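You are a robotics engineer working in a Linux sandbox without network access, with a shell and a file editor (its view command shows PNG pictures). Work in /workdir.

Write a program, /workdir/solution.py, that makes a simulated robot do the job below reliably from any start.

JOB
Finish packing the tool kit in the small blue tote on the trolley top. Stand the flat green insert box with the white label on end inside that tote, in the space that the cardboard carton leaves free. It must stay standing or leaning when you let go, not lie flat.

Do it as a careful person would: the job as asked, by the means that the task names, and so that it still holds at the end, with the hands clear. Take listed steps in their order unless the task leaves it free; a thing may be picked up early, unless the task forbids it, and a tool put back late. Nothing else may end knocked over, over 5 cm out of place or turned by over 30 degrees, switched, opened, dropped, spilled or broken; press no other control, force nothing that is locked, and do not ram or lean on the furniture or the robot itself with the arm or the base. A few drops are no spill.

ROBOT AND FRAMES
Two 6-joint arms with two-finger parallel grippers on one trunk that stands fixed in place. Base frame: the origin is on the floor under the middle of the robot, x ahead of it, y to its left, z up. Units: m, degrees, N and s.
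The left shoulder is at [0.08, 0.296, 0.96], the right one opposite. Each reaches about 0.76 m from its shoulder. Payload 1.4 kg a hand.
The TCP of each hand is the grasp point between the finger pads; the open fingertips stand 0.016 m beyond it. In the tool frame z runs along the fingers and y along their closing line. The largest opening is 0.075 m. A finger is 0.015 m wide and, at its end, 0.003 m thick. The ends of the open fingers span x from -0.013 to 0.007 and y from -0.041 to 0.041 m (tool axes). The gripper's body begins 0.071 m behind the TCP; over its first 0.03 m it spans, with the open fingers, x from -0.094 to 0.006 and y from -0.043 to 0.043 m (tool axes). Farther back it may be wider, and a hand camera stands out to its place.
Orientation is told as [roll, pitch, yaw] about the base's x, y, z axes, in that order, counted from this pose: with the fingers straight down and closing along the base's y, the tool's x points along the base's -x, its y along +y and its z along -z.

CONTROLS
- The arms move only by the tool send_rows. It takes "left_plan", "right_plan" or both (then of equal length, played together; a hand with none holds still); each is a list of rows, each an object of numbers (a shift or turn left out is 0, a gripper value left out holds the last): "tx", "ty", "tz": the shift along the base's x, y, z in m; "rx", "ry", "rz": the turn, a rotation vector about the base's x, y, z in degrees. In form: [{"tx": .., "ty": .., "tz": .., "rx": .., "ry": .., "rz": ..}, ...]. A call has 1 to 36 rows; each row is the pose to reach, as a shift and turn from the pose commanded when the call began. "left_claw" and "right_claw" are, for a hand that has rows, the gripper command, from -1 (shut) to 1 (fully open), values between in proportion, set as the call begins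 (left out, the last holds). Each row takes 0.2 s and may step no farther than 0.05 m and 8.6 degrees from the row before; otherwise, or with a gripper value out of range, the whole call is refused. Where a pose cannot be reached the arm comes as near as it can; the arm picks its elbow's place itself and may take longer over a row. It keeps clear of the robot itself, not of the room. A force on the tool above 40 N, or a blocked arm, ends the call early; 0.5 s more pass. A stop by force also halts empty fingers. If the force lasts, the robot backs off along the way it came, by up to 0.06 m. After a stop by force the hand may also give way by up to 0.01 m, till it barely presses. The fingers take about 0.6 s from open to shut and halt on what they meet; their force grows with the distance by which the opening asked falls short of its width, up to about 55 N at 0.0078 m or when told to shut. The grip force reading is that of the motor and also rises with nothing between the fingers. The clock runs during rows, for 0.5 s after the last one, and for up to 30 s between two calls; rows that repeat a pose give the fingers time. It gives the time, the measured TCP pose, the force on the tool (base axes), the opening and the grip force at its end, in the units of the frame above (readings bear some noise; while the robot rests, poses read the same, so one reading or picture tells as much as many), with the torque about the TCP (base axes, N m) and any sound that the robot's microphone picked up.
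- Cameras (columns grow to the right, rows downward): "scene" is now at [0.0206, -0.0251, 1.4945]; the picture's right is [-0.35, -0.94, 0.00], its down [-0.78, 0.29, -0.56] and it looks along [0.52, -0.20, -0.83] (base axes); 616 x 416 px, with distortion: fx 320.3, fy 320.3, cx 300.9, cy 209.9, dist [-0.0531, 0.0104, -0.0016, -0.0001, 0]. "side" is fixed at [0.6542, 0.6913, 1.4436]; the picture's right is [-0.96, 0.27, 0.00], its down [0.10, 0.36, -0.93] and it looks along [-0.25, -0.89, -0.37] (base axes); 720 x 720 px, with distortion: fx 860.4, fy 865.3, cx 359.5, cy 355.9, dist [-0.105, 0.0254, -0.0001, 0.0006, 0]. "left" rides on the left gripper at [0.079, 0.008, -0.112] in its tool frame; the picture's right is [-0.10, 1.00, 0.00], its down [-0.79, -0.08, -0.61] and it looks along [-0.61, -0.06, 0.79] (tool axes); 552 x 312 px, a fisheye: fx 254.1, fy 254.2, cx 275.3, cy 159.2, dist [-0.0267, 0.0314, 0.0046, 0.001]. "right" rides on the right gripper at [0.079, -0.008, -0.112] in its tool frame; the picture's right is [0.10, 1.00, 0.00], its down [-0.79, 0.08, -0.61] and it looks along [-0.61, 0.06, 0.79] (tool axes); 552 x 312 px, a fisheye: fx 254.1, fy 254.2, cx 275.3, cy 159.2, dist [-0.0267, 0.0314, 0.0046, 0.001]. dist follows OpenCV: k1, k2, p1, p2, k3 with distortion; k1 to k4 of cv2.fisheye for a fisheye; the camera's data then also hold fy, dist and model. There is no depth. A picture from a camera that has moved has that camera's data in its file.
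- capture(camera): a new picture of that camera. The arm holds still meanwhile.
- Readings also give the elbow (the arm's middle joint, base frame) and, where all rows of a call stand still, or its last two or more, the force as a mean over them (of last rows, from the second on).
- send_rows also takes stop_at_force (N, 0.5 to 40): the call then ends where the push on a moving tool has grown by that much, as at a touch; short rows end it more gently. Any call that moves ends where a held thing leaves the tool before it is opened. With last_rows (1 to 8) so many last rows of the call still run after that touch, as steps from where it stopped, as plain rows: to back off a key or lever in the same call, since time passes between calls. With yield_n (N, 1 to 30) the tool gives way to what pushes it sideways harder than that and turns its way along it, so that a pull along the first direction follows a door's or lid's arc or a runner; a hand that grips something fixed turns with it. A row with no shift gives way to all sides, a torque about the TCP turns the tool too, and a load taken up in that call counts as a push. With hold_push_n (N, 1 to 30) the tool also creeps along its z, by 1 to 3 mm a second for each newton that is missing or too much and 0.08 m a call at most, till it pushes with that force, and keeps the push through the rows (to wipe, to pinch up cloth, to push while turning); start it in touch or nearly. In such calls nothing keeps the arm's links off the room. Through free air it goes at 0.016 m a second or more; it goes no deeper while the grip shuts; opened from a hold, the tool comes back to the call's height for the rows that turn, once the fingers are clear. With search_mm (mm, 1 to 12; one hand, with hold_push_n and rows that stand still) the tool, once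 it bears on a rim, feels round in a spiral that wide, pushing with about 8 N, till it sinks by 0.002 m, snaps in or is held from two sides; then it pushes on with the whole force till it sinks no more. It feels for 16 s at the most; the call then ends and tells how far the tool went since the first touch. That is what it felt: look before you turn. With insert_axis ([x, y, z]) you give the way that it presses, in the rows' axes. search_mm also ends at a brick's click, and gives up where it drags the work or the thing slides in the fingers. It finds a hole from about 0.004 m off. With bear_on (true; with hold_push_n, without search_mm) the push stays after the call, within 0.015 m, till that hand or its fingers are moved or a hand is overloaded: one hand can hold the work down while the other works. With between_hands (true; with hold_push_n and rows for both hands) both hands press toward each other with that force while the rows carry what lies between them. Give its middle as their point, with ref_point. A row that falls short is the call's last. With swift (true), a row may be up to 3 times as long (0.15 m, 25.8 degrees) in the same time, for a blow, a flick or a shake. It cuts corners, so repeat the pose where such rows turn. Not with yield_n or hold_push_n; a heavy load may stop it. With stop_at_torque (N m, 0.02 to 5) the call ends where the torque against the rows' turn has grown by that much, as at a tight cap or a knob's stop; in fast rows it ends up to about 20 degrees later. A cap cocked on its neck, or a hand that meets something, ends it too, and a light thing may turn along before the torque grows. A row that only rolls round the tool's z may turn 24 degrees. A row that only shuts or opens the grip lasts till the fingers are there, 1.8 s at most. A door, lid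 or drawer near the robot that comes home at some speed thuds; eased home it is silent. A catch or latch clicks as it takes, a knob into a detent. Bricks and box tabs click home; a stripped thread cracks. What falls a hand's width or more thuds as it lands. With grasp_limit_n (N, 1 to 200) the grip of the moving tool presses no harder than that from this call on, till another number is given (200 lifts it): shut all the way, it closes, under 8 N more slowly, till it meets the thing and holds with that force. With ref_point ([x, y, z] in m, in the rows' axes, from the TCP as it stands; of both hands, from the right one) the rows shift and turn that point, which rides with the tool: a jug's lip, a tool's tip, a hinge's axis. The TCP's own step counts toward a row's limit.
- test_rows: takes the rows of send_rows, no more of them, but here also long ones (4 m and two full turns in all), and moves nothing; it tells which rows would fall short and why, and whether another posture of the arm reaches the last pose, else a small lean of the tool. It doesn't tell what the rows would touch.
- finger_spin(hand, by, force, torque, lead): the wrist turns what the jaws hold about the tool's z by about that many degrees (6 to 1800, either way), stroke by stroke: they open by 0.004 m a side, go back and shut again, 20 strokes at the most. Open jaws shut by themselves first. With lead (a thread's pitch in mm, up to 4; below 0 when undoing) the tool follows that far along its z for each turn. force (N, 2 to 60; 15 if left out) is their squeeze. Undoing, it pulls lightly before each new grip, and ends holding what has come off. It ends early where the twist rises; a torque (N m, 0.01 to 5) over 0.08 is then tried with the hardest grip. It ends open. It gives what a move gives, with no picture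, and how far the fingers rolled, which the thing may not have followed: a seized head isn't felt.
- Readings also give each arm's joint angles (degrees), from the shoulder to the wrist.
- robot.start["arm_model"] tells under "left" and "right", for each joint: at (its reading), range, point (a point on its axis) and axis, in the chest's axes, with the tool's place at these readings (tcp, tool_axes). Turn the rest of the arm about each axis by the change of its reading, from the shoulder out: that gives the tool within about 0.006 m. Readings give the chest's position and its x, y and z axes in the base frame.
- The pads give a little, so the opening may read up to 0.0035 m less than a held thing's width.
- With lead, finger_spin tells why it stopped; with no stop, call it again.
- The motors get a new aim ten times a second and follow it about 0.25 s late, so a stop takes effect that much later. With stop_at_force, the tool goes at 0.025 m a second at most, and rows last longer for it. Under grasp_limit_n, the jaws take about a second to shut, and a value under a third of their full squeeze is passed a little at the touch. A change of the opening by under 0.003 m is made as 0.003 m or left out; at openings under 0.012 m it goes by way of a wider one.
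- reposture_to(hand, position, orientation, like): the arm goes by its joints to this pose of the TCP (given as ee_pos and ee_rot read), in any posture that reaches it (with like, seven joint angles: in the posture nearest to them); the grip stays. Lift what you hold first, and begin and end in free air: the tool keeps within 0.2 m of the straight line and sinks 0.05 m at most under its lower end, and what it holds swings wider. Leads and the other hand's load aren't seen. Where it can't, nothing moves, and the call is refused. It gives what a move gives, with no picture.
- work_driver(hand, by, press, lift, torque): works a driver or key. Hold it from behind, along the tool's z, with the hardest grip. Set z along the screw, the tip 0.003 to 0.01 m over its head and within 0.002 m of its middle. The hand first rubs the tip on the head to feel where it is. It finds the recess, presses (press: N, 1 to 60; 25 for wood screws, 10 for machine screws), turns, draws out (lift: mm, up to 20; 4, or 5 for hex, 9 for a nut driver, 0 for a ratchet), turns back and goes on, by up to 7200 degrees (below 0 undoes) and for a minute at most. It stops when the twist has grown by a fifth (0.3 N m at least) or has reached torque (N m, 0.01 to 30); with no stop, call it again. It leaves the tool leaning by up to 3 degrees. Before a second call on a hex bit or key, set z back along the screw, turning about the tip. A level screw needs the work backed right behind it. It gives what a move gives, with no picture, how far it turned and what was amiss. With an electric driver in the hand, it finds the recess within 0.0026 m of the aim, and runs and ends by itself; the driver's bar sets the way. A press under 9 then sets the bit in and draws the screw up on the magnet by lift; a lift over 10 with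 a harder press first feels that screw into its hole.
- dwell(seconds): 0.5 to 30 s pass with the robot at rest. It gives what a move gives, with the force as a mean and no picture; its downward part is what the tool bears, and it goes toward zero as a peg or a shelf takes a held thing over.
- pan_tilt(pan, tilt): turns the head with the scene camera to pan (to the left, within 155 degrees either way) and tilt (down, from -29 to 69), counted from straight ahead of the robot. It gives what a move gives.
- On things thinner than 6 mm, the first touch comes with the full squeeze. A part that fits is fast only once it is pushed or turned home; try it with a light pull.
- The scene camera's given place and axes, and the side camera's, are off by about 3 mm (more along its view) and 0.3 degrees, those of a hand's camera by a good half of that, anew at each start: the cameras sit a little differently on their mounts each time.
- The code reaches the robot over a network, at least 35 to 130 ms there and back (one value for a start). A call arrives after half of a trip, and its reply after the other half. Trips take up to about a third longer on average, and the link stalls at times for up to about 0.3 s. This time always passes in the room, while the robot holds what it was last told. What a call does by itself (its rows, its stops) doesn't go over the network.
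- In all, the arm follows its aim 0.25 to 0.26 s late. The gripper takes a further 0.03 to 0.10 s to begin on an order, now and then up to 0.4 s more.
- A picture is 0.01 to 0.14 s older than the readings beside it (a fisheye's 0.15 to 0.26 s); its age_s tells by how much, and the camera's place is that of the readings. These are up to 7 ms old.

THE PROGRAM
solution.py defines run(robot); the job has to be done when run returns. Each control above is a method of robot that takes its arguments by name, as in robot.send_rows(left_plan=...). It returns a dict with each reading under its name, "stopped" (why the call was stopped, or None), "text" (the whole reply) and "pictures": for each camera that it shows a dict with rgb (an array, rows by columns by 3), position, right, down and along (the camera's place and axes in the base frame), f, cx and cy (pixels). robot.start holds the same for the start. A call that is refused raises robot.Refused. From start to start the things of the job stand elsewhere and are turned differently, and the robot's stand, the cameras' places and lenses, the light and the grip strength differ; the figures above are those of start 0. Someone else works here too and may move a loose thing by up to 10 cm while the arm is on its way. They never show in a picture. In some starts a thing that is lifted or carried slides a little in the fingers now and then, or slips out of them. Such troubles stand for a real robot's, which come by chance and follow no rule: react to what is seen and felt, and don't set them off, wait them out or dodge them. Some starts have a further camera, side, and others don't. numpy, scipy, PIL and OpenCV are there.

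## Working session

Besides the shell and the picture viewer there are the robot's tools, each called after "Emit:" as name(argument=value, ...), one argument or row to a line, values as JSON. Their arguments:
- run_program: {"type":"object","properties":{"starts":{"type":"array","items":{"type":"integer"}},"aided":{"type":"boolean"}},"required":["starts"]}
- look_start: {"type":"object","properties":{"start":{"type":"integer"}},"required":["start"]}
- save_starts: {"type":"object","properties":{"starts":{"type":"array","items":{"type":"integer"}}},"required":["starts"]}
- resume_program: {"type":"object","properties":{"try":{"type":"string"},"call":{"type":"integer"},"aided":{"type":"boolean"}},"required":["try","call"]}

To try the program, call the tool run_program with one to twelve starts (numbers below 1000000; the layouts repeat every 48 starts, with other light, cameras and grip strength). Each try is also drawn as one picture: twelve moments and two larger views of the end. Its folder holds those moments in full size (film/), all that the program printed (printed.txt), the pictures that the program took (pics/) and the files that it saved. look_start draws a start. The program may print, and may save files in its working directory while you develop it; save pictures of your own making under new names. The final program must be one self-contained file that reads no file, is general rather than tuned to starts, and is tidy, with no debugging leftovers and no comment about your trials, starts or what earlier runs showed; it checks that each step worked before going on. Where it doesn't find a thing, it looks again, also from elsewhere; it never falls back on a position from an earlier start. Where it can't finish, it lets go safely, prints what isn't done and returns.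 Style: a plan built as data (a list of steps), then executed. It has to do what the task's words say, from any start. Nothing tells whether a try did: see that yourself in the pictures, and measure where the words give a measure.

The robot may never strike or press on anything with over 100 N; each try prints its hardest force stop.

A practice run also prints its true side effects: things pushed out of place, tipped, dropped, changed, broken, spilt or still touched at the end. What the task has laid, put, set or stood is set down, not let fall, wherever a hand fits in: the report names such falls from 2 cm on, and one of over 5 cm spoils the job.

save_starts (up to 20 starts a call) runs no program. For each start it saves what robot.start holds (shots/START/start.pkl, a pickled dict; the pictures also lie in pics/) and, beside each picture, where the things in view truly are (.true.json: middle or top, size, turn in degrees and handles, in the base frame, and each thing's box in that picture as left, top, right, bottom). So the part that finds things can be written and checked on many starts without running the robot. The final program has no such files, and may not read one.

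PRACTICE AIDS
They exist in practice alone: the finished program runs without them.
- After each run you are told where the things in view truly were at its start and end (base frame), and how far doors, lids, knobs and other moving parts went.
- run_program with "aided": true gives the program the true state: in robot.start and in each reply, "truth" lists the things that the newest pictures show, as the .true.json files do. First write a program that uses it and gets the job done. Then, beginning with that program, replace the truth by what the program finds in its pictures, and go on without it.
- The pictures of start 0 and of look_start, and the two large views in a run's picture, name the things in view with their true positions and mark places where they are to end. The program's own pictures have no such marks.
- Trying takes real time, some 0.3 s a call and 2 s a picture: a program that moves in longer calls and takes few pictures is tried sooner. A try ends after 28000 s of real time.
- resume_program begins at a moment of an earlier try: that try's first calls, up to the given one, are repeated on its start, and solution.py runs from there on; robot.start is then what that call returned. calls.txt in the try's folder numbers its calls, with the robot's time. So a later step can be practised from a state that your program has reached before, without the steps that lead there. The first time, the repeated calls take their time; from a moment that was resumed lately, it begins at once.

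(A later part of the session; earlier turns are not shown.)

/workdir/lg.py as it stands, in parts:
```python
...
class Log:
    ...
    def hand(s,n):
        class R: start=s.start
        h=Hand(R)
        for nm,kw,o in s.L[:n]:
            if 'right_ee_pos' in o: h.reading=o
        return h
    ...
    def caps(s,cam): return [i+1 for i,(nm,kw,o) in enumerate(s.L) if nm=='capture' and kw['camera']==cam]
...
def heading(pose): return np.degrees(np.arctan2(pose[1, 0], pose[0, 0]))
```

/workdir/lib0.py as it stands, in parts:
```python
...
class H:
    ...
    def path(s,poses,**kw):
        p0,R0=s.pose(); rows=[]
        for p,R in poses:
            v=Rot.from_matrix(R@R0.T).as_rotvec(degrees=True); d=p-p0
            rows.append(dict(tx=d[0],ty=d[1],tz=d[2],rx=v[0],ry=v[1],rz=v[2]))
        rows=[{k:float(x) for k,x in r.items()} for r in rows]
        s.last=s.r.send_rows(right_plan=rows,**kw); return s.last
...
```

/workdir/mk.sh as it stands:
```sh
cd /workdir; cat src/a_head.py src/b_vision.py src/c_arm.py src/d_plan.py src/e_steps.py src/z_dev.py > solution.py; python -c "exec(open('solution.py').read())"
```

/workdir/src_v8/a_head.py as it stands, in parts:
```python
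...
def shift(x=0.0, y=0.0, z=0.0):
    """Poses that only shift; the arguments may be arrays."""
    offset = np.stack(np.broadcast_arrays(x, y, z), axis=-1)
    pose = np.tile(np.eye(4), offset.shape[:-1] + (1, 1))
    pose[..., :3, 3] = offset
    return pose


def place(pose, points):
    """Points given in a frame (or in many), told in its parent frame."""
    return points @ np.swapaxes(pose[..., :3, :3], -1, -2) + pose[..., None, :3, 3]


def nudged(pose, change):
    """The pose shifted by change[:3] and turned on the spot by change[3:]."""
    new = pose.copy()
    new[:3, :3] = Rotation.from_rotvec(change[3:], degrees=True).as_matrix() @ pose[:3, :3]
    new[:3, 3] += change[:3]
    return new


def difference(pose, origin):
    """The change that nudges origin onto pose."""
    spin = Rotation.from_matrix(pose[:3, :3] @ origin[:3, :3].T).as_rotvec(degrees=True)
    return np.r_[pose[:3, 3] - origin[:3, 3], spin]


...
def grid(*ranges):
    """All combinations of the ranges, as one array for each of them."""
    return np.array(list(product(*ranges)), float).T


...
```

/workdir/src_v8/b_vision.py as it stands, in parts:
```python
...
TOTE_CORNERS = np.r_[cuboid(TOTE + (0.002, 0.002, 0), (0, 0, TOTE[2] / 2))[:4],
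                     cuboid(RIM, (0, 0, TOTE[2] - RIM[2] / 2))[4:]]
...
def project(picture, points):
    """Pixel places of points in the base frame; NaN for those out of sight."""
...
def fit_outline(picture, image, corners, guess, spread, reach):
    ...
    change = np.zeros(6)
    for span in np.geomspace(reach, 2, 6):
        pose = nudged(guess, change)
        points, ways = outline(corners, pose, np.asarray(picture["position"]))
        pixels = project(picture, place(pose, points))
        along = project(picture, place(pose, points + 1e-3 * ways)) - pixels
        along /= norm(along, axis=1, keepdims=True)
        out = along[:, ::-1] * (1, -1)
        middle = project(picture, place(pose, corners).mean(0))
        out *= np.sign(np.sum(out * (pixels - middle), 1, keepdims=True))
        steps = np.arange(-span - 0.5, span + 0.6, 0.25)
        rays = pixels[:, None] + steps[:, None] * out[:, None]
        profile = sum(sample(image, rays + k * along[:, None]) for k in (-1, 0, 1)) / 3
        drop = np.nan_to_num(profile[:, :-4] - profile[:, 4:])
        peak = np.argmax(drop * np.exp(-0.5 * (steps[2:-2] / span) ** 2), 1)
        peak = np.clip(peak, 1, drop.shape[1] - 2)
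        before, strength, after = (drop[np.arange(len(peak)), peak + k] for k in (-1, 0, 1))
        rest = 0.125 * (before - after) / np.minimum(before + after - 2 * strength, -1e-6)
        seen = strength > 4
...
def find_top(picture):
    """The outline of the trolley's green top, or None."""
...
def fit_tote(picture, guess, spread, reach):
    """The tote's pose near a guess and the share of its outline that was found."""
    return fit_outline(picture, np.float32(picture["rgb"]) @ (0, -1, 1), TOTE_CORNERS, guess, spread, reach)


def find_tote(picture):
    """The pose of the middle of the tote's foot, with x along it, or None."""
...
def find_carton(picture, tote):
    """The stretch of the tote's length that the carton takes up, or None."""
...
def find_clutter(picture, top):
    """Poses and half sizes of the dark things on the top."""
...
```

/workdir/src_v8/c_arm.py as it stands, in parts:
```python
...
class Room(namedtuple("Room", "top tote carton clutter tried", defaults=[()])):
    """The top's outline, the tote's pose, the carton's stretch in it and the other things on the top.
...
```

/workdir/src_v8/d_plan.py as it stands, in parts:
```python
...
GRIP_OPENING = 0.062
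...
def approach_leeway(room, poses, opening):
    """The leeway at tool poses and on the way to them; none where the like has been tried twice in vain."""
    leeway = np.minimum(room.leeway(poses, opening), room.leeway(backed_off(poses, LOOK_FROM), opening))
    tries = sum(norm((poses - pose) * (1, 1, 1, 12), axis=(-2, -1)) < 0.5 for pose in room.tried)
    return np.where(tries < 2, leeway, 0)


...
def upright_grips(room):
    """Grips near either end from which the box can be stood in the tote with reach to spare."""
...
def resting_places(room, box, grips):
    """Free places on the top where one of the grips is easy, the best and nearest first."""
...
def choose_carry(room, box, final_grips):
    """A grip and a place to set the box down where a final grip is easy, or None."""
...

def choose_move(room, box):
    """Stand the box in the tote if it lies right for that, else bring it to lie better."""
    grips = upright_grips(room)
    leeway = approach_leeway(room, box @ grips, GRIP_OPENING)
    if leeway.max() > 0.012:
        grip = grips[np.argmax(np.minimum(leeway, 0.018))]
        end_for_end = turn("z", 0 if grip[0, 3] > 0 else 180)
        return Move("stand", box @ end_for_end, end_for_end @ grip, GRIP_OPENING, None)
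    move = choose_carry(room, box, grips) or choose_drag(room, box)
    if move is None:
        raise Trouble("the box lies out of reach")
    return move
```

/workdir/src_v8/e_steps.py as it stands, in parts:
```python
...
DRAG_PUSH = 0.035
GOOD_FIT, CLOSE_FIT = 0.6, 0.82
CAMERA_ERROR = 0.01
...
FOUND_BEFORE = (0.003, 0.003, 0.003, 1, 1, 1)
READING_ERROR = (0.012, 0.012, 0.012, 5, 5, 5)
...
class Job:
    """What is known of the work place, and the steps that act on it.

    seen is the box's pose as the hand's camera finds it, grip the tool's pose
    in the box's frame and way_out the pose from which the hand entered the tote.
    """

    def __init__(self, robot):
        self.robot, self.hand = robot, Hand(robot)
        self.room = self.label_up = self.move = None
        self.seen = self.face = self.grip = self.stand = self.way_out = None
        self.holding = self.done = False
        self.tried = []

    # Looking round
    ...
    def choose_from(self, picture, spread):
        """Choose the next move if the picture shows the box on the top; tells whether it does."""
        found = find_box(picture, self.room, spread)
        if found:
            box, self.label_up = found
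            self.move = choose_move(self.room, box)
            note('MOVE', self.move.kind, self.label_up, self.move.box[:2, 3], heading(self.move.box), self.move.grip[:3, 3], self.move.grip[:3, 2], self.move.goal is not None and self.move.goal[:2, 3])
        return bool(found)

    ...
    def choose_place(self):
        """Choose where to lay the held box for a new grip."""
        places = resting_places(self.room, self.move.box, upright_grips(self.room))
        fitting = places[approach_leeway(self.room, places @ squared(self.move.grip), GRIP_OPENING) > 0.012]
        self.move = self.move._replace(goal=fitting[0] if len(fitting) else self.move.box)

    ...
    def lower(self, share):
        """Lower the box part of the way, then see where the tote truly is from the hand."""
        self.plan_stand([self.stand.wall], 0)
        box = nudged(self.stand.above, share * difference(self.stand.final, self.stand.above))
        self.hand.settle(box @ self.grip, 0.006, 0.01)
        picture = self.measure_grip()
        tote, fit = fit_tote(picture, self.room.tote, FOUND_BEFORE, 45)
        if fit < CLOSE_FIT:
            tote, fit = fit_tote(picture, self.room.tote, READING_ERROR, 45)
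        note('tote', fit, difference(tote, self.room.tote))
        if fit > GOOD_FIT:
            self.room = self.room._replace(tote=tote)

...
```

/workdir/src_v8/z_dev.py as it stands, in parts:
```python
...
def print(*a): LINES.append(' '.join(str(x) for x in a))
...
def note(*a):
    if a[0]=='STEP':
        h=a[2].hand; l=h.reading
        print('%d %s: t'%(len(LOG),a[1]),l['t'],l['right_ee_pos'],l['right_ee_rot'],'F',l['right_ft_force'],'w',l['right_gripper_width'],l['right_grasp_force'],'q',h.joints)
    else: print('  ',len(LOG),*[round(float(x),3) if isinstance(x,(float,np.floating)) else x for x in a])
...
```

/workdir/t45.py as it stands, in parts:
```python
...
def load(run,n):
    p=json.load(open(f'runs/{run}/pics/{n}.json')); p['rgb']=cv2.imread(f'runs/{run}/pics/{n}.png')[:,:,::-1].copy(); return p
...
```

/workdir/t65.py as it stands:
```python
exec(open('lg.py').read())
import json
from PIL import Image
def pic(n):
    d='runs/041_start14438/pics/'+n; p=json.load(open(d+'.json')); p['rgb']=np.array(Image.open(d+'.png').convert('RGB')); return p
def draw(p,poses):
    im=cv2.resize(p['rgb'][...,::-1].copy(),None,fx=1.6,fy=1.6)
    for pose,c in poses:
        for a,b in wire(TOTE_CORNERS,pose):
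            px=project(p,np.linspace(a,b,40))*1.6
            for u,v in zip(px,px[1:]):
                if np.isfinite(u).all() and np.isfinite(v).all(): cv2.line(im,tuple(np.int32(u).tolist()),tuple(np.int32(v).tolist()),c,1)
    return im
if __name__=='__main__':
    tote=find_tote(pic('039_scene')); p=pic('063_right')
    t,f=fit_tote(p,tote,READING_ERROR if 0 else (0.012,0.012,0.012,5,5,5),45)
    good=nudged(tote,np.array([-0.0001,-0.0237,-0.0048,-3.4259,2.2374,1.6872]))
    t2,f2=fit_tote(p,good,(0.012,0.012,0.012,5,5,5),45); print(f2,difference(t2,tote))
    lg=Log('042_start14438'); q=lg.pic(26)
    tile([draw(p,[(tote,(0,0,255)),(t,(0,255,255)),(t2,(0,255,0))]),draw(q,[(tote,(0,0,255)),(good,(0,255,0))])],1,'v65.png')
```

View /workdir/v65.png

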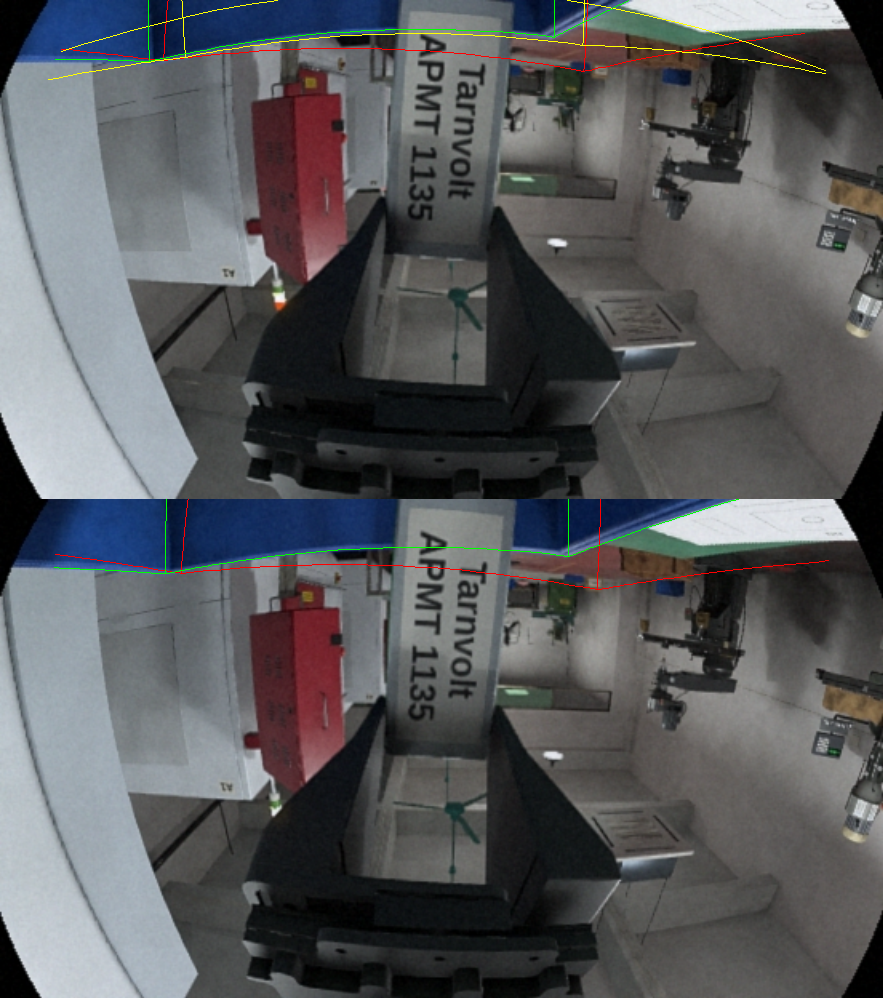

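```bash
cd /workdir && cat > t66.py <<'E'
exec(open('t65.py').read().split("if __name__")[0])
tote=find_tote(pic('039_scene')); p=pic('063_right')
good=nudged(tote,np.array([-0.0001,-0.0237,-0.0048,-3.4259,2.2374,1.6872]))
for T in (tote,good): print('middle',project(p,place(T,TOTE_CORNERS).mean(0)))
for dz in (0,0.003,-0.003,0.007,-0.007):
  q={**p,'position':np.array(p['position'])+(0,0,dz)}
  for sp in ((0.003,0.003,0.003,1,1,1),(0.012,0.012,0.012,5,5,5)):
    t,f=fit_tote(q,tote,sp,45); print(dz,round(f,3),difference(t,tote))
E
python t66.py
python - <<'E'
s=open('/workdir/src/b_vision.py').read()
old="""        middle = project(picture, place(pose, corners).mean(0))
        out *= np.sign(np.sum(out * (pixels - middle), 1, keepdims=True))
"""
new="""        inner = project(picture, place(pose, 0.98 * points + 0.02 * corners.mean(0)))
        out *= np.sign(np.sum(out * (pixels - inner), 1, keepdims=True))
"""
assert old in s
open('/workdir/src/b_vision.py','w').write(s.replace(old,new))
E
echo ---- after; python t66.py
```

```text
middle [207.384  -89.4581]
middle [nan nan]
0 0.462 [-0.005  -0.0022 -0.0007 -3.5132  4.7547 -0.5334]
0 0.338 [-0.0001 -0.0013  0.0037 -3.6468  9.1933 -0.4165]
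0.003 0.446 [-0.0046 -0.0019  0.0022 -3.5596  4.7594 -0.5385]
0.003 0.576 [-0.0086  0.0001  0.0022 -4.1648  4.2354 -3.9238]
-0.003 0.477 [-0.0054 -0.0024 -0.0036 -3.4806  4.7456 -0.5333]
-0.003 0.234 [-0.0056 -0.0078  0.0046  2.1122  3.3877 -2.6128]
0.007 0.462 [-0.0042 -0.0015  0.006  -3.6372  4.7703 -0.5371]
0.007 0.0 [0. 0. 0. 0. 0. 0.]
-0.007 0.774 [ 0.0022 -0.0215 -0.0128 -3.9507  0.524  -0.7398]
-0.007 0.246 [-0.0017 -0.0029  0.0004  1.9207  2.4154  0.0953]
---- after
middle [207.384  -89.4581]
middle [nan nan]
0 0.462 [-0.005  -0.0022 -0.0007 -3.5132  4.7547 -0.5334]
0 0.338 [-0.0001 -0.0013  0.0037 -3.6468  9.1933 -0.4165]
0.003 0.446 [-0.0046 -0.0019  0.0022 -3.5596  4.7594 -0.5385]
0.003 0.55 [-0.0029 -0.0133  0.0001 -3.9268  2.7531 -0.944 ]
-0.003 0.477 [-0.0054 -0.0024 -0.0036 -3.4806  4.7456 -0.5333]
-0.003 0.234 [-0.0056 -0.0078  0.0046  2.1122  3.3877 -2.6128]
0.007 0.462 [-0.0042 -0.0015  0.006  -3.6372  4.7703 -0.5371]
0.007 0.0 [0. 0. 0. 0. 0. 0.]
-0.007 0.774 [ 0.0022 -0.0215 -0.0128 -3.9507  0.524  -0.7398]
-0.007 0.661 [-0.0102  0.0027 -0.008  -4.625   4.0108 -5.0893]
```

```bash
cd /workdir && cat > t67.py <<'E'
exec(open('lg.py').read())
import glob,re,os
cases=[]
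for d in sorted(glob.glob('runs/03[0-9]*')+glob.glob('runs/04*')):
    if not os.path.exists(d+'/notes.txt') or not os.path.exists(d+'/log.pkl'): continue
    L=open(d+'/notes.txt').read().splitlines()
    idx=[(int(m.group(1)),float(m.group(2)),np.array(m.group(3).split(),float)) for l in L for m in [re.match(r' +(\d+) tote (\S+) \[(.*)\]',l)] if m]
    if not idx: continue
    lg=Log(os.path.basename(d))
    surveys=[int(m.group(1)) for l in L for m in [re.match(r' +(\d+) MOVE stand',l)] if m]
    for (n1,f1,d1),(n2,f2,d2) in zip(idx,idx[1:]):
        if n2-n1>8: continue
        s=max(k for k in surveys if k<n1); sc=max(k for k in lg.caps('scene') if k<=s)
        tote=find_tote(lg.pic(sc))
        if tote is None: continue
        t1=nudged(tote,d1) if f1>0.6 else tote
        ref=nudged(t1,d2)
        keep=lambda p:{k:v for k,v in p.items()}
        cases.append(dict(name=os.path.basename(d),p1=keep(lg.pic(n1)),p2=keep(lg.pic(n2)),tote=tote,ref=ref,f1=f1,f2=f2,tcp=lg.hand(n1).pose))
print(len(cases)); pickle.dump(cases,open('dips.pkl','wb'))
D=np.array([difference(c['ref']@shift(z=0.1),c['tote']@shift(z=0.1)) for c in cases]); print(D.mean(0),D.std(0),np.abs(D).max(0))
E
time python t67.py
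```

```text
51
[-0.0009 -0.001   0.0031  0.6358 -0.247  -0.4142] [0.0048 0.0061 0.0072 1.516  1.9305 1.0502] [0.0126 0.0179 0.0146 3.2083 3.4615 1.7011]
real	0m5.308s
user	0m3.893s
sys	0m1.129s
```

```bash
cd /workdir && cat > t68.py <<'E'
exec(open('t65.py').read().split("if __name__")[0])
cases=pickle.load(open('dips.pkl','rb'))
tote=find_tote(pic('039_scene'))
bad=dict(name='14438',p1=pic('063_right'),tote=tote,ref=nudged(tote,np.array([0.0004,-0.0236,-0.0042,-3.2,2.4,1.65])))
FB=(0.003,0.003,0.003,1,1,1); RE=(0.012,0.012,0.012,5,5,5)
def old(p,g):
    t,f=fit_tote(p,g,FB,45)
    if f<0.82: t,f=fit_tote(p,g,RE,45)
    return t,f
def multi(ys,zs,reach,sp=RE):
    def go(p,g):
        t,f=fit_tote(p,g,FB,45)
        if f<0.82:
            t,f=max([(t,f)]+[fit_tote(p,s@g,sp,reach) for s in shift(0,*grid(ys,zs))],key=lambda r:r[1])
        return t,f
    return go
rng=np.random.default_rng(0)
tests=[]
for c in cases+[bad]*8:
    tests.append((c,c['tote']))
    for k in range(2):
        rim=c['ref']@shift(z=0.1)
        tests.append((c,nudged(rim,rng.normal(size=6)*(0.007,0.009,0.009,2.2,2.5,1.5))@shift(z=-0.1)))
def err(t,c):
    P=np.array([(0.04,0.035,0.005),(-0.04,0.035,0.005),(0.04,-0.035,0.005),(-0.04,-0.035,0.005)])
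    return norm(place(t,P)-place(c['ref'],P),axis=1).max()
if __name__=='__main__':
  for name,fn in [('old',old),('m3x1',multi((0,-0.016,0.016),(0,),45)),('m3x3 45',multi((0,-0.016,0.016),(0,-0.012,0.012),45)),('m3x3 25',multi((0,-0.016,0.016),(0,-0.012,0.012),25))]:
    t0=time.time(); R=np.array([(lambda r:(r[1],err(r[0],c),c['name']=='14438'))(fn(c['p1'],g)) for c,g in tests])
    f,e,b=R.T; b=b>0
    print(name,'time %.2f'%((time.time()-t0)/len(tests)),'n',len(R),'good',((f>0.6)&(e<0.008)).sum(),'rejected',(f<=0.6).sum(),'wrong',np.round(R[(f>0.6)&(e>=0.008)][:,:2],3).tolist(),'14438 good',((f>0.6)&(e<0.008)&b).sum(),'/',b.sum(), 'min f of good',np.sort(f[(e<0.008)])[:6].round(2))
E
time python t68.py
```

```text
old time 0.03 n 177 good 159 rejected 13 wrong [[0.853, 0.009], [0.842, 0.008], [0.842, 0.008], [0.629, 0.029], [0.609, 0.031]] 14438 good 10 / 24 min f of good [0.82 0.82 0.82 0.82 0.83 0.83]
m3x1 time 0.05 n 177 good 166 rejected 0 wrong [[0.853, 0.009], [0.842, 0.008], [0.635, 0.032], [0.635, 0.032], [0.635, 0.032], [0.842, 0.008], [0.635, 0.032], [0.635, 0.032], [0.635, 0.032], [0.635, 0.032], [0.635, 0.032]] 14438 good 15 / 24 min f of good [0.82 0.82 0.82 0.82 0.83 0.83]
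m3x3 45 time 0.11 n 177 good 174 rejected 0 wrong [[0.853, 0.009], [0.842, 0.008], [0.842, 0.008]] 14438 good 23 / 24 min f of good [0.82 0.82 0.82 0.82 0.83 0.83]
m3x3 25 time 0.09 n 177 good 174 rejected 0 wrong [[0.853, 0.009], [0.842, 0.008], [0.842, 0.008]] 14438 good 23 / 24 min f of good [0.82 0.82 0.82 0.82 0.83 0.83]
real	0m50.674s
user	0m50.278s
sys	0m0.087s
```

```bash
cd /workdir && python - <<'E'
s=open('/workdir/src/e_steps.py').read()
def rep(a,b):
    global s
    assert s.count(a)==1,a
    s=s.replace(a,b)
rep("""        tote, fit = fit_tote(picture, self.room.tote, FOUND_BEFORE, 45)
        if fit < CLOSE_FIT:
            tote, fit = fit_tote(picture, self.room.tote, READING_ERROR, 45)
        note('tote', fit, difference(tote, self.room.tote))
        if fit > GOOD_FIT:
""","""        fits = [fit_tote(picture, self.room.tote, FOUND_BEFORE, 45)]
        if fits[0][1] < CLOSE_FIT:
            guesses = shift(0, *grid((0, -0.016, 0.016), (0, -0.012, 0.012))) @ self.room.tote
            fits += [fit_tote(picture, guess, READING_ERROR, 30) for guess in guesses]
        tote, share = max(fits, key=lambda fit: fit[1])
        note('tote', share, difference(tote, self.room.tote), len(fits))
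        if share > SURE_FIT:
""")
rep("GOOD_FIT, CLOSE_FIT = 0.6, 0.82","GOOD_FIT, SURE_FIT, CLOSE_FIT = 0.6, 0.75, 0.82")
rep("""        self.room = self.label_up = self.move = None
""","""        self.room = self.label_up = self.final_grips = self.move = None
""")
rep("""            self.move = choose_move(self.room, box)
""","""            self.final_grips = upright_grips(self.room)
            self.move = choose_move(self.room, box, self.final_grips)
""")
rep("resting_places(self.room, self.move.box, upright_grips(self.room))","resting_places(self.room, self.move.box, self.final_grips)")
rep("""    seen is the box's pose as the hand's camera finds it, grip the tool's pose
    in the box's frame and way_out the pose from which the hand entered the tote.
""","""    seen is the box's pose as the hand's camera finds it, grip the tool's pose
    in the box's frame, final_grips those from which it can be stood in the tote
    and way_out the pose from which the hand entered the tote.
""")
open('/workdir/src/e_steps.py','w').write(s)
s=open('/workdir/src/d_plan.py').read()
rep('''def choose_move(room, box):
    """Stand the box in the tote if it lies right for that, else bring it to lie better."""
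    grips = upright_grips(room)
    leeway = approach_leeway(room, box @ grips, GRIP_OPENING)
    if leeway.max() > 0.012:
        grip = grips[np.argmax(np.minimum(leeway, 0.018))]
''','''def choose_move(room, box, final_grips):
    """Stand the box in the tote if it lies right for that, else bring it to lie better."""
    leeway = approach_leeway(room, box @ final_grips, GRIP_OPENING)
    if leeway.max() > 0.012:
        grip = final_grips[np.argmax(np.minimum(leeway, 0.018))]
''')
rep("choose_carry(room, box, grips) or choose_drag","choose_carry(room, box, final_grips) or choose_drag")
open('/workdir/src/d_plan.py','w').write(s)
E
sh mk.sh; cat t63.py; ls shots | wc -l; ls shots | head -60 | tr '\n' ' '; nproc
```

```text
exec(open('lg.py').read())
lg=Log('039_start9630'); p=lg.pic(25)
top,tote=find_top(p),find_tote(p); room=Room(top,tote,find_carton(p,tote),find_clutter(p,top),[])
for dx in (0,0.05,0.095,0.1,0.105,0.11):
  for dy in (0.004,-0.004,-0.05):
    r=room._replace(tote=shift(dx,dy)@tote); t=time.time()
    print(r.tote[:2,3],[round(tiltof(g),1) for g in upright_grips(r) if g[0,3]>0],round(time.time()-t,1),end=' | ')
  print()
20
0 1 10 11 12 13 14 15 16 17 18 19 2 3 4 5 6 7 8 9 2
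```

```bash
cd /workdir && cat > t69.py <<'E'
exec(open('lg.py').read())
import glob,os,json,re
from PIL import Image
rooms={}
for d in sorted(glob.glob('runs/03[5-9]*')+glob.glob('runs/04[01]*')):
    st=int(d.split('start')[1]); 
    if st%48 in rooms: continue
    f=sorted(glob.glob(d+'/pics/*_scene.json'))
    for j in f[1:2]:
        p=json.load(open(j)); p['rgb']=np.array(Image.open(j[:-4]+'png').convert('RGB'))
        top,tote=find_top(p),find_tote(p)
        if tote is None or top is None: continue
        c=find_carton(p,tote)
        if c: rooms[st%48]=Room(top,tote,c,find_clutter(p,top),[])
pickle.dump({k:tuple(v) for k,v in rooms.items()},open('rooms.pkl','wb'))
print(len(rooms))
for k in sorted(rooms,key=lambda k:-rooms[k].tote[0,3]):
    r=rooms[k]; out=[]
    if r.tote[0,3]>0.57 or r.tote[1,3]>0:
      for dx,dy in ((0,0),(0.008,0.008),(0.015,0.015),(0.025,0.015)):
        try: out.append(len(upright_grips(r._replace(tote=shift(dx,dy)@r.tote)))//2)
        except Trouble: out.append('X')
    print(k,r.tote[:2,3],round(heading(r.tote)),np.round(r.carton,3),out)
E
time python t69.py
```

```text
48
19 [ 0.607  -0.0783] 90 [-0.093 -0.015] [2, 1, 2, 1]
38 [ 0.6059 -0.0254] 90 [-0.093 -0.017] [1, 1, 1, 'X']
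25 [ 0.6049 -0.0315] 90 [-0.091 -0.017] [2, 1, 1, 'X']
23 [ 0.6048 -0.0345] 90 [-0.091 -0.017] [2, 1, 1, 'X']
15 [ 0.6048 -0.0313] 91 [-0.093 -0.017] [2, 1, 1, 'X']
47 [ 0.6039 -0.0797] 90 [-0.093 -0.015] [2, 1, 2, 1]
37 [ 0.6037 -0.0287] 90 [-0.091 -0.017] [2, 1, 1, 'X']
21 [ 0.6029 -0.0319] 90 [-0.091 -0.017] [2, 1, 1, 'X']
2 [ 0.6018 -0.0338] 90 [-0.091 -0.017] [2, 1, 1, 1]
7 [ 0.5982 -0.0758] 90 [-0.093 -0.015] [2, 1, 2, 2]
22 [ 0.5618 -0.0813] 90 [-0.093 -0.015] []
44 [ 0.5609 -0.0769] 90 [-0.091 -0.015] []
29 [ 0.5608 -0.0294] 90 [-0.093 -0.017] []
18 [ 0.559  -0.0836] 91 [-0.093 -0.015] []
0 [ 0.5577 -0.025 ] 90 [-0.093 -0.017] []
20 [ 0.5573 -0.0293] 90 [-0.093 -0.017] []
40 [ 0.557 -0.079] 90 [-0.093 -0.015] []
34 [ 0.5568 -0.0295] 90 [-0.093 -0.017] []
46 [ 0.5554 -0.0271] 90 [-0.091 -0.017] []
10 [ 0.5553 -0.0834] 90 [-0.093 -0.015] []
28 [ 0.5545 -0.0806] 90 [-0.093 -0.017] []
8 [ 0.5542 -0.0797] 90 [-0.091 -0.015] []
35 [ 0.5542 -0.0284] 90 [-0.093 -0.017] []
31 [ 0.5539 -0.0319] 90 [-0.093 -0.017] []
36 [ 0.5532 -0.0344] 90 [-0.093 -0.017] []
14 [ 0.5527 -0.0331] 90 [-0.093 -0.017] []
24 [ 0.5523 -0.0327] 90 [-0.091 -0.015] []
27 [ 0.5522 -0.0269] 90 [-0.091 -0.017] []
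32 [ 0.5518 -0.0271] 91 [-0.093 -0.017] []
6 [ 0.5514 -0.0288] 90 [-0.091 -0.015] []
42 [ 0.5505 -0.0305] 90 [-0.093 -0.015] []
39 [ 0.55   -0.0308] 90 [-0.093 -0.017] []
33 [ 0.5497 -0.0292] 90 [-0.093 -0.017] []
41 [ 0.5487 -0.0811] 90 [-0.093 -0.015] []
9 [ 0.5482 -0.0348] 90 [-0.093 -0.015] []
13 [ 0.548  -0.0803] 90 [-0.091 -0.015] []
17 [ 0.5479 -0.0256] 90 [-0.093 -0.017] []
43 [ 0.5478 -0.032 ] 90 [-0.091 -0.015] []
5 [ 0.5471 -0.0301] 90 [-0.093 -0.017] []
16 [ 0.5079 -0.0774] 90 [-0.095 -0.015] []
45 [ 0.5072 -0.0232] 90 [-0.091 -0.015] []
3 [ 0.5069 -0.0337] 90 [-0.091 -0.015] []
12 [ 0.5061 -0.0309] 90 [-0.093 -0.017] []
11 [ 0.5056 -0.0271] 90 [-0.091 -0.017] []
26 [ 0.5031 -0.0322] 90 [-0.093 -0.015] []
4 [ 0.5031 -0.0807] 90 [-0.093 -0.015] []
30 [ 0.498  -0.0291] 90 [-0.091 -0.017] []
1 [ 0.4977 -0.0809] 90 [-0.091 -0.015] []
real	0m12.084s
user	0m10.978s
sys	0m1.389s
```

```bash
cd /workdir && sh mk.sh && grep -n "SURE_FIT\|final_grips" solution.py | head -20
```

```text
852:def choose_carry(room, box, final_grips):
854:    places, grips = resting_places(room, box, final_grips), carrying_grips()
920:def choose_move(room, box, final_grips):
922:    leeway = approach_leeway(room, box @ final_grips, GRIP_OPENING)
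924:        grip = final_grips[np.argmax(np.minimum(leeway, 0.018))]
927:    move = choose_carry(room, box, final_grips) or choose_drag(room, box)
940:GOOD_FIT, SURE_FIT, CLOSE_FIT = 0.6, 0.75, 0.82
957:    in the box's frame, final_grips those from which it can be stood in the tote
963:        self.room = self.label_up = self.final_grips = self.move = None
1004:            self.final_grips = upright_grips(self.room)
1005:            self.move = choose_move(self.room, box, self.final_grips)
1163:        places = resting_places(self.room, self.move.box, self.final_grips)
1231:        if share > SURE_FIT:
```

Emit:
run_program(
  starts=[14438,2402,2415,2421,2423,2425,2437,2438,2419,2447,2486,2534],
  aided=true,
)

```text
start 14438: the program ran to its end; ended at 111 s after 77 calls; force stops 0; side effects: none; picture: runs/043_start14438/film.png
truly, at the start (base frame, m): carbide insert box middle [0.566, -0.286, 0.906], turned 120.0 degrees; small parts tote middle [0.6, -0.031, 0.95], turned -90.0 degrees; circlips carton middle [0.6, -0.086, 0.925], turned -90.0 degrees; ring gauge middle [0.5, 0.335, 0.528], turned -90.0 degrees; steel bush middle [0.55, -0.255, 0.54], turned -90.0 degrees; hand tap middle [0.479, -0.148, 0.526], turned 60.0 degrees; flange nut middle [0.48, 0.135, 0.528], turned -90.0 degrees; hand tap middle [0.548, 0.203, 0.524], turned 40.0 degrees
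truly, at the end (base frame, m): carbide insert box middle [0.646, -0.002, 0.953], turned 0.0 degrees; small parts tote middle [0.6, -0.031, 0.95], turned -90.0 degrees; ring gauge middle [0.5, 0.335, 0.528], turned -90.0 degrees; flange nut middle [0.48, 0.135, 0.528], turned -90.0 degrees; hand tap middle [0.548, 0.203, 0.524], turned 40.0 degrees
carry !close_in_on_it:_ hook carry stand The job is done

start 2402: the program ran to its end; ended at 84 s after 55 calls; force stops 0; side effects: none; picture: runs/043_start2402/film.png
truly, at the start (base frame, m): carbide insert box middle [0.585, -0.386, 0.906], turned 178.0 degrees; small parts tote middle [0.6, -0.031, 0.95], turned -90.0 degrees; circlips carton middle [0.6, -0.086, 0.925], turned -90.0 degrees; ring gauge middle [0.5, 0.335, 0.528], turned -90.0 degrees; steel bush middle [0.55, -0.255, 0.54], turned -90.0 degrees; hand tap middle [0.479, -0.148, 0.526], turned 60.0 degrees; flange nut middle [0.48, 0.135, 0.528], turned -90.0 degrees; hand tap middle [0.548, 0.203, 0.524], turned 40.0 degrees
truly, at the end (base frame, m): carbide insert box middle [0.649, 0.004, 0.953], turned 2.0 degrees; small parts tote middle [0.6, -0.031, 0.95], turned -90.0 degrees; ring gauge middle [0.5, 0.335, 0.528], turned -90.0 degrees; flange nut middle [0.48, 0.135, 0.528], turned -90.0 degrees; hand tap middle [0.548, 0.203, 0.524], turned 40.0 degrees
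carry stand The job is done

start 2415: the program ran to its end; ended at 83 s after 62 calls; force stops 0; side effects: none; picture: runs/043_start2415/film.png
truly, at the start (base frame, m): carbide insert box middle [0.504, -0.27, 0.906], turned -42.0 degrees; small parts tote middle [0.6, -0.031, 0.95], turned -90.0 degrees; circlips carton middle [0.6, -0.086, 0.925], turned -90.0 degrees; ring gauge middle [0.5, 0.335, 0.528], turned -90.0 degrees; steel bush middle [0.55, -0.255, 0.54], turned -90.0 degrees; hand tap middle [0.479, -0.148, 0.526], turned 60.0 degrees; flange nut middle [0.48, 0.135, 0.528], turned -90.0 degrees; hand tap middle [0.548, 0.203, 0.524], turned 40.0 degrees
truly, at the end (base frame, m): carbide insert box middle [0.645, -0.005, 0.953], turned -179.0 degrees; small parts tote middle [0.6, -0.031, 0.95], turned -90.0 degrees; ring gauge middle [0.5, 0.335, 0.528], turned -90.0 degrees; flange nut middle [0.48, 0.135, 0.528], turned -90.0 degrees; hand tap middle [0.548, 0.203, 0.524], turned 40.0 degrees
carry stand The job is done

start 2421: the program ran to its end; ended at 85 s after 65 calls; force stops 0; side effects: none; picture: runs/043_start2421/film.png
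truly, at the start (base frame, m): carbide insert box middle [0.58, -0.293, 0.906], turned -115.0 degrees; small parts tote middle [0.6, -0.031, 0.95], turned -90.0 degrees; circlips carton middle [0.6, -0.086, 0.925], turned -90.0 degrees; ring gauge middle [0.5, 0.335, 0.528], turned -90.0 degrees; steel bush middle [0.55, -0.255, 0.54], turned -90.0 degrees; hand tap middle [0.479, -0.148, 0.526], turned 60.0 degrees; flange nut middle [0.48, 0.135, 0.528], turned -90.0 degrees; hand tap middle [0.548, 0.203, 0.524], turned 40.0 degrees
truly, at the end (base frame, m): carbide insert box middle [0.646, -0.015, 0.953], turned -1.0 degrees; small parts tote middle [0.6, -0.031, 0.95], turned -90.0 degrees; ring gauge middle [0.5, 0.335, 0.528], turned -90.0 degrees; flange nut middle [0.48, 0.135, 0.528], turned -90.0 degrees; hand tap middle [0.548, 0.203, 0.524], turned 40.0 degrees
carry stand The job is done

start 2423: the program ran to its end; ended at 179 s after 128 calls; force stops 0; side effects: none; picture: runs/043_start2423/film.png
truly, at the start (base frame, m): carbide insert box middle [0.693, -0.316, 0.906], turned 60.0 degrees; small parts tote middle [0.6, -0.031, 0.95], turned -90.0 degrees; circlips carton middle [0.6, -0.086, 0.925], turned -90.0 degrees; ring gauge middle [0.5, 0.335, 0.528], turned -90.0 degrees; steel bush middle [0.55, -0.255, 0.54], turned -90.0 degrees; hand tap middle [0.479, -0.148, 0.526], turned 60.0 degrees; flange nut middle [0.48, 0.135, 0.528], turned -90.0 degrees; hand tap middle [0.548, 0.203, 0.524], turned 40.0 degrees
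truly, at the end (base frame, m): carbide insert box middle [0.644, 0.012, 0.953], turned -178.0 degrees; small parts tote middle [0.6, -0.031, 0.95], turned -90.0 degrees; ring gauge middle [0.5, 0.335, 0.528], turned -90.0 degrees; flange nut middle [0.48, 0.135, 0.528], turned -90.0 degrees; hand tap middle [0.548, 0.203, 0.524], turned 40.0 degrees
drag hook carry stand !find_it_with_the carry stand The job is done

start 2425: the program ran to its end; ended at 157 s after 107 calls; force stops 0; side effects: none; picture: runs/043_start2425/film.png
truly, at the start (base frame, m): carbide insert box middle [0.537, -0.293, 0.906], turned 58.0 degrees; small parts tote middle [0.6, -0.031, 0.95], turned -90.0 degrees; circlips carton middle [0.6, -0.086, 0.925], turned -90.0 degrees; ring gauge middle [0.5, 0.335, 0.528], turned -90.0 degrees; steel bush middle [0.55, -0.255, 0.54], turned -90.0 degrees; hand tap middle [0.479, -0.148, 0.526], turned 60.0 degrees; flange nut middle [0.48, 0.135, 0.528], turned -90.0 degrees; hand tap middle [0.548, 0.203, 0.524], turned 40.0 degrees
truly, at the end (base frame, m): carbide insert box middle [0.645, -0.016, 0.953], turned -180.0 degrees; small parts tote middle [0.6, -0.031, 0.95], turned -90.0 degrees; ring gauge middle [0.5, 0.335, 0.528], turned -90.0 degrees; flange nut middle [0.48, 0.135, 0.528], turned -90.0 degrees; hand tap middle [0.548, 0.203, 0.524], turned 40.0 degrees
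carry !close_in_on_it:_ carry SLIP !lift_it:_stopped carry SLIP !lift_it:_stopped carry stand The job is done

start 2437: the program ran to its end; ended at 73 s after 50 calls; force stops 0; side effects: none; picture: runs/043_start2437/film.png
truly, at the start (base frame, m): carbide insert box middle [0.577, -0.27, 0.906], turned -2.0 degrees; small parts tote middle [0.6, -0.031, 0.95], turned -90.0 degrees; circlips carton middle [0.6, -0.086, 0.925], turned -90.0 degrees; ring gauge middle [0.5, 0.335, 0.528], turned -90.0 degrees; steel bush middle [0.55, -0.255, 0.54], turned -90.0 degrees; hand tap middle [0.479, -0.148, 0.526], turned 60.0 degrees; flange nut middle [0.48, 0.135, 0.528], turned -90.0 degrees; hand tap middle [0.548, 0.203, 0.524], turned 40.0 degrees
truly, at the end (base frame, m): carbide insert box middle [0.644, -0.006, 0.953], turned -179.0 degrees; small parts tote middle [0.6, -0.031, 0.95], turned -90.0 degrees; ring gauge middle [0.5, 0.335, 0.528], turned -90.0 degrees; flange nut middle [0.48, 0.135, 0.528], turned -90.0 degrees; hand tap middle [0.548, 0.203, 0.524], turned 40.0 degrees
carry stand The job is done

start 2438: the program ran to its end; ended at 80 s after 56 calls; force stops 0; side effects: none; picture: runs/043_start2438/film.png
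truly, at the start (base frame, m): carbide insert box middle [0.566, -0.286, 0.906], turned 120.0 degrees; small parts tote middle [0.6, -0.031, 0.95], turned -90.0 degrees; circlips carton middle [0.6, -0.086, 0.925], turned -90.0 degrees; ring gauge middle [0.5, 0.335, 0.528], turned -90.0 degrees; steel bush middle [0.55, -0.255, 0.54], turned -90.0 degrees; hand tap middle [0.479, -0.148, 0.526], turned 60.0 degrees; flange nut middle [0.48, 0.135, 0.528], turned -90.0 degrees; hand tap middle [0.548, 0.203, 0.524], turned 40.0 degrees
truly, at the end (base frame, m): carbide insert box middle [0.645, 0.007, 0.953], turned 3.0 degrees; small parts tote middle [0.6, -0.031, 0.95], turned -90.0 degrees; ring gauge middle [0.5, 0.335, 0.528], turned -90.0 degrees; flange nut middle [0.48, 0.135, 0.528], turned -90.0 degrees; hand tap middle [0.548, 0.203, 0.524], turned 40.0 degrees
carry stand The job is done

start 2419: the program ran to its end; ended at 84 s after 61 calls; force stops 0; side effects: none; picture: runs/043_start2419/film.png
truly, at the start (base frame, m): carbide insert box middle [0.575, -0.402, 0.906], turned 131.0 degrees; small parts tote middle [0.6, -0.081, 0.95], turned -90.0 degrees; circlips carton middle [0.6, -0.136, 0.925], turned -90.0 degrees; ring gauge middle [0.5, 0.285, 0.528], turned -90.0 degrees; hand tap middle [0.479, -0.198, 0.526], turned 60.0 degrees; steel bush middle [0.55, -0.305, 0.54], turned -90.0 degrees
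truly, at the end (base frame, m): carbide insert box middle [0.647, -0.04, 0.953], turned 0.0 degrees; small parts tote middle [0.6, -0.081, 0.95], turned -90.0 degrees; ring gauge middle [0.5, 0.285, 0.528], turned -90.0 degrees
carry stand The job is done

start 2447: the program ran to its end; ended at 80 s after 58 calls; force stops 0; side effects: none; picture: runs/043_start2447/film.png
truly, at the start (base frame, m): carbide insert box middle [0.491, -0.332, 0.906], turned -44.0 degrees; small parts tote middle [0.6, -0.081, 0.95], turned -90.0 degrees; circlips carton middle [0.6, -0.136, 0.925], turned -90.0 degrees; ring gauge middle [0.5, 0.285, 0.528], turned -90.0 degrees; hand tap middle [0.479, -0.198, 0.526], turned 60.0 degrees; steel bush middle [0.55, -0.305, 0.54], turned -90.0 degrees
truly, at the end (base frame, m): carbide insert box middle [0.646, -0.044, 0.953], turned 180.0 degrees; small parts tote middle [0.6, -0.081, 0.95], turned -90.0 degrees; ring gauge middle [0.5, 0.285, 0.528], turned -90.0 degrees
carry stand The job is done

start 2486: the program ran to its end; ended at 78 s after 55 calls; force stops 0; side effects: none; picture: runs/043_start2486/film.png
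truly, at the start (base frame, m): carbide insert box middle [0.566, -0.286, 0.906], turned 120.0 degrees; small parts tote middle [0.6, -0.031, 0.95], turned -90.0 degrees; circlips carton middle [0.6, -0.086, 0.925], turned -90.0 degrees; ring gauge middle [0.5, 0.335, 0.528], turned -90.0 degrees; steel bush middle [0.55, -0.255, 0.54], turned -90.0 degrees; hand tap middle [0.479, -0.148, 0.526], turned 60.0 degrees; flange nut middle [0.48, 0.135, 0.528], turned -90.0 degrees; hand tap middle [0.548, 0.203, 0.524], turned 40.0 degrees
truly, at the end (base frame, m): carbide insert box middle [0.647, -0.003, 0.953], turned 1.0 degrees; small parts tote middle [0.6, -0.031, 0.95], turned -90.0 degrees; ring gauge middle [0.5, 0.335, 0.528], turned -90.0 degrees; flange nut middle [0.48, 0.135, 0.528], turned -90.0 degrees; hand tap middle [0.548, 0.203, 0.524], turned 40.0 degrees
carry stand The job is done

start 2534: the program ran to its end; ended at 192 s after 136 calls; force stops 0; side effects: none; picture: runs/043_start2534/film.png
truly, at the start (base frame, m): carbide insert box middle [0.566, -0.286, 0.906], turned 120.0 degrees; small parts tote middle [0.6, -0.031, 0.95], turned -90.0 degrees; circlips carton middle [0.6, -0.086, 0.925], turned -90.0 degrees; ring gauge middle [0.5, 0.335, 0.528], turned -90.0 degrees; steel bush middle [0.55, -0.255, 0.54], turned -90.0 degrees; hand tap middle [0.479, -0.148, 0.526], turned 60.0 degrees; flange nut middle [0.48, 0.135, 0.528], turned -90.0 degrees; hand tap middle [0.548, 0.203, 0.524], turned 40.0 degrees
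truly, at the end (base frame, m): carbide insert box middle [0.644, -0.021, 0.952], turned 180.0 degrees; small parts tote middle [0.6, -0.031, 0.95], turned -90.0 degrees; ring gauge middle [0.5, 0.335, 0.528], turned -90.0 degrees; flange nut middle [0.48, 0.135, 0.528], turned -90.0 degrees; hand tap middle [0.548, 0.203, 0.524], turned 40.0 degrees
carry stand SLIP !tip_it_upright_o carry !close_in_on_it:_ carry stand !dip_its_foot_int stand The job is done
```

```bash
cd /workdir && for d in runs/043*; do echo -n "$(basename $d): "; grep -E "^ +[0-9]+ tote " $d/notes.txt | awk '{printf "%s(%s) ", $3, $NF}'; echo; done; grep -n -B14 -A14 "could not dip" runs/043_start2534/notes.txt | cut -c1-230
```

```text
043_start14438: 0.843(10) 0.873(1) 
043_start2402: 0.873(1) 0.886(1) 
043_start2415: 0.851(1) 0.881(1) 
043_start2419: 0.857(1) 0.848(1) 
043_start2421: 0.844(1) 0.853(1) 
043_start2423: 0.866(1) 0.868(1) 
043_start2425: 0.864(1) 0.882(1) 
043_start2437: 0.864(10) 0.868(1) 
043_start2438: 0.839(10) 0.87(1) 
043_start2447: 0.881(1) 0.87(1) 
043_start2486: 0.836(10) 0.871(1) 
043_start2534: 0.846(10) 0.847(1) 
93-   88 height 0.0 True
94-88 feel for the top: t 116.5 [0.4596, -0.2781, 0.917] [-1.8, 15.7, -104.0] F [-7.9, 0.7, 1.0] w 0.0618 0.0 q [-9.5 27.8 88.3 64.4 74.2 94.2]
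95-89 grasp the box: t 120.0 [0.458, -0.2778, 0.9171] [-2.6, 15.2, -104.2] F [-0.4, -0.3, 4.4] w 0.0396 17.5 q [-9.4 28.1 87.8 65.4 74.6 94.3]
96-91 lift it: t 122.2 [0.4569, -0.2796, 0.9313] [-3.4, 14.1, -104.4] F [-1.7, -0.4, -4.1] w 0.0396 16.8 q [-9.2 28.  84.3 69.8 75.6 94.5]
97-      [92 right] ('box', [0.467, -0.252, 0.919], 73.0, 2, [0.911, 0.927]) ('tote', [0.6, -0.031], -90.0)
98-   92 held 0.984 [ 0.001   0.001  -0.0005 -0.1548  0.4927  1.063 ] [ 0.0349 -0.0003  0.0108] 0.971
99-92 check the grip: t 122.2 [0.4569, -0.2796, 0.9313] [-3.4, 14.1, -104.4] F [-1.7, -0.4, -4.1] w 0.0396 16.8 q [-9.2 28.  84.3 69.8 75.6 94.5]
100-   92 stand 270.0 0.006 tilt 14.5 14.3 [ 0.035 -0.036] 74.5
101-93 tip it upright over the tote: t 129.6 [0.6148, 0.0001, 1.1171] [-4.4, -72.5, 6.0] F [0.5, -0.2, 0.9] w 0.0396 16.9 q [ 36.   42.5  42.6  25.9 122.8  10.3]
102-      [94 right] ('box', [0.62, 0.006, 1.091], 21.0, 96, [1.042, 1.141]) ('tote', [0.6, -0.031], -90.0)
103-   94 held 0.98 [-0.0005 -0.0014  0.0058  0.1061 -6.5537 -0.9425] [0.0375 0.0005 0.0124] 0.978
104-94 check the grip again: t 129.6 [0.6148, 0.0001, 1.1171] [-4.4, -72.5, 6.0] F [0.5, -0.2, 0.9] w 0.0396 16.9 q [ 36.   42.5  42.6  25.9 122.8  10.3]
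105-   95 check tote 0.561 [ 0.0005  0.0005 -0.     -0.001   0.0006  0.0041]
106-95 check the tote: t 129.6 [0.6148, 0.0001, 1.1171] [-4.4, -72.5, 6.0] F [0.5, -0.2, 0.9] w 0.0396 16.9 q [ 36.   42.5  42.6  25.9 122.8  10.3]
107:Trouble: could not dip its foot into the tote: the box cannot be stood from this grip
108-      [96 scene] ('box', [0.62, 0.006, 1.091], 21.0, 96, [1.042, 1.14]) ('tote', [0.6, -0.031], -90.0)
109-   97  False False
110-98 rise out of the tote: t 130.7 [0.6148, 0.0001, 1.1171] [-4.5, -72.4, 6.1] F [0.1, -0.5, 0.2] w 0.0396 17.0 q [ 36.   42.5  42.6  25.9 122.8  10.3]
111-98 choose a free place: t 130.7 [0.6148, 0.0001, 1.1171] [-4.5, -72.4, 6.1] F [0.1, -0.5, 0.2] w 0.0396 17.0 q [ 36.   42.5  42.6  25.9 122.8  10.3]
112-   98 low way None
113-99 carry the box to a free place: t 138.1 [0.4618, -0.2781, 0.9397] [0.2, 19.1, -104.7] F [3.3, -0.4, 1.4] w 0.0396 17.1 q [-10.6  25.4  88.   65.   71.   94.3]
114-101 set it down: t 140.0 [0.4631, -0.2802, 0.9219] [0.3, 21.8, -105.2] F [2.4, -0.5, 3.2] w 0.0396 17.5 q [-11.9  26.4  91.7  60.3  68.3  93.6]
115-102 let go: t 141.6 [0.4629, -0.2796, 0.9208] [0.3, 21.9, -105.1] F [1.6, -0.9, 2.4] w 0.0616 0.0 q [-11.9  26.4  92.1  59.9  68.1  93.7]
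116-103 back off: t 142.9 [0.4649, -0.2648, 0.9551] [-1.4, 21.6, -105.6] F [-1.8, -0.7, -1.8] w 0.0616 0.1 q [-9.6 25.9 84.7 68.5 68.3 95.9]
117-104 move the arm out of the view: t 148.0 [0.2802, -0.3226, 1.1883] [1.0, -48.1, -6.4] F [-1.0, 1.2, -6.0] w 0.0616 0.0 q [ -6.9 -26.7  83.1  75.6  88.6  -0.3]
118-      [106 scene] ('box', [0.475, -0.245, 0.906], 72.0, 0, [0.9, 0.913]) ('tote', [0.6, -0.031], -90.0)
119-   106 MOVE stand True [ 0.4785 -0.2482] -107.682 [ 0.035  -0.      0.0122] [-0.2504  0.     -0.9681] False
120-106 find the box and a move for it: t 148.0 [0.2802, -0.3226, 1.1883] [1.0, -48.1, -6.4] F [-1.0, 1.2, -6.0] w 0.0616 0.0 q [ -6.9 -26.7  83.1  75.6  88.6  -0.3]
121-107 go over the box: t 155.2 [0.4712, -0.2655, 0.9713] [1.2, 14.4, -106.7] F [2.8, -1.3, 2.0] w 0.0616 0.0 q [ -6.7  24.4  80.6  71.2  76.1 100.7]
```

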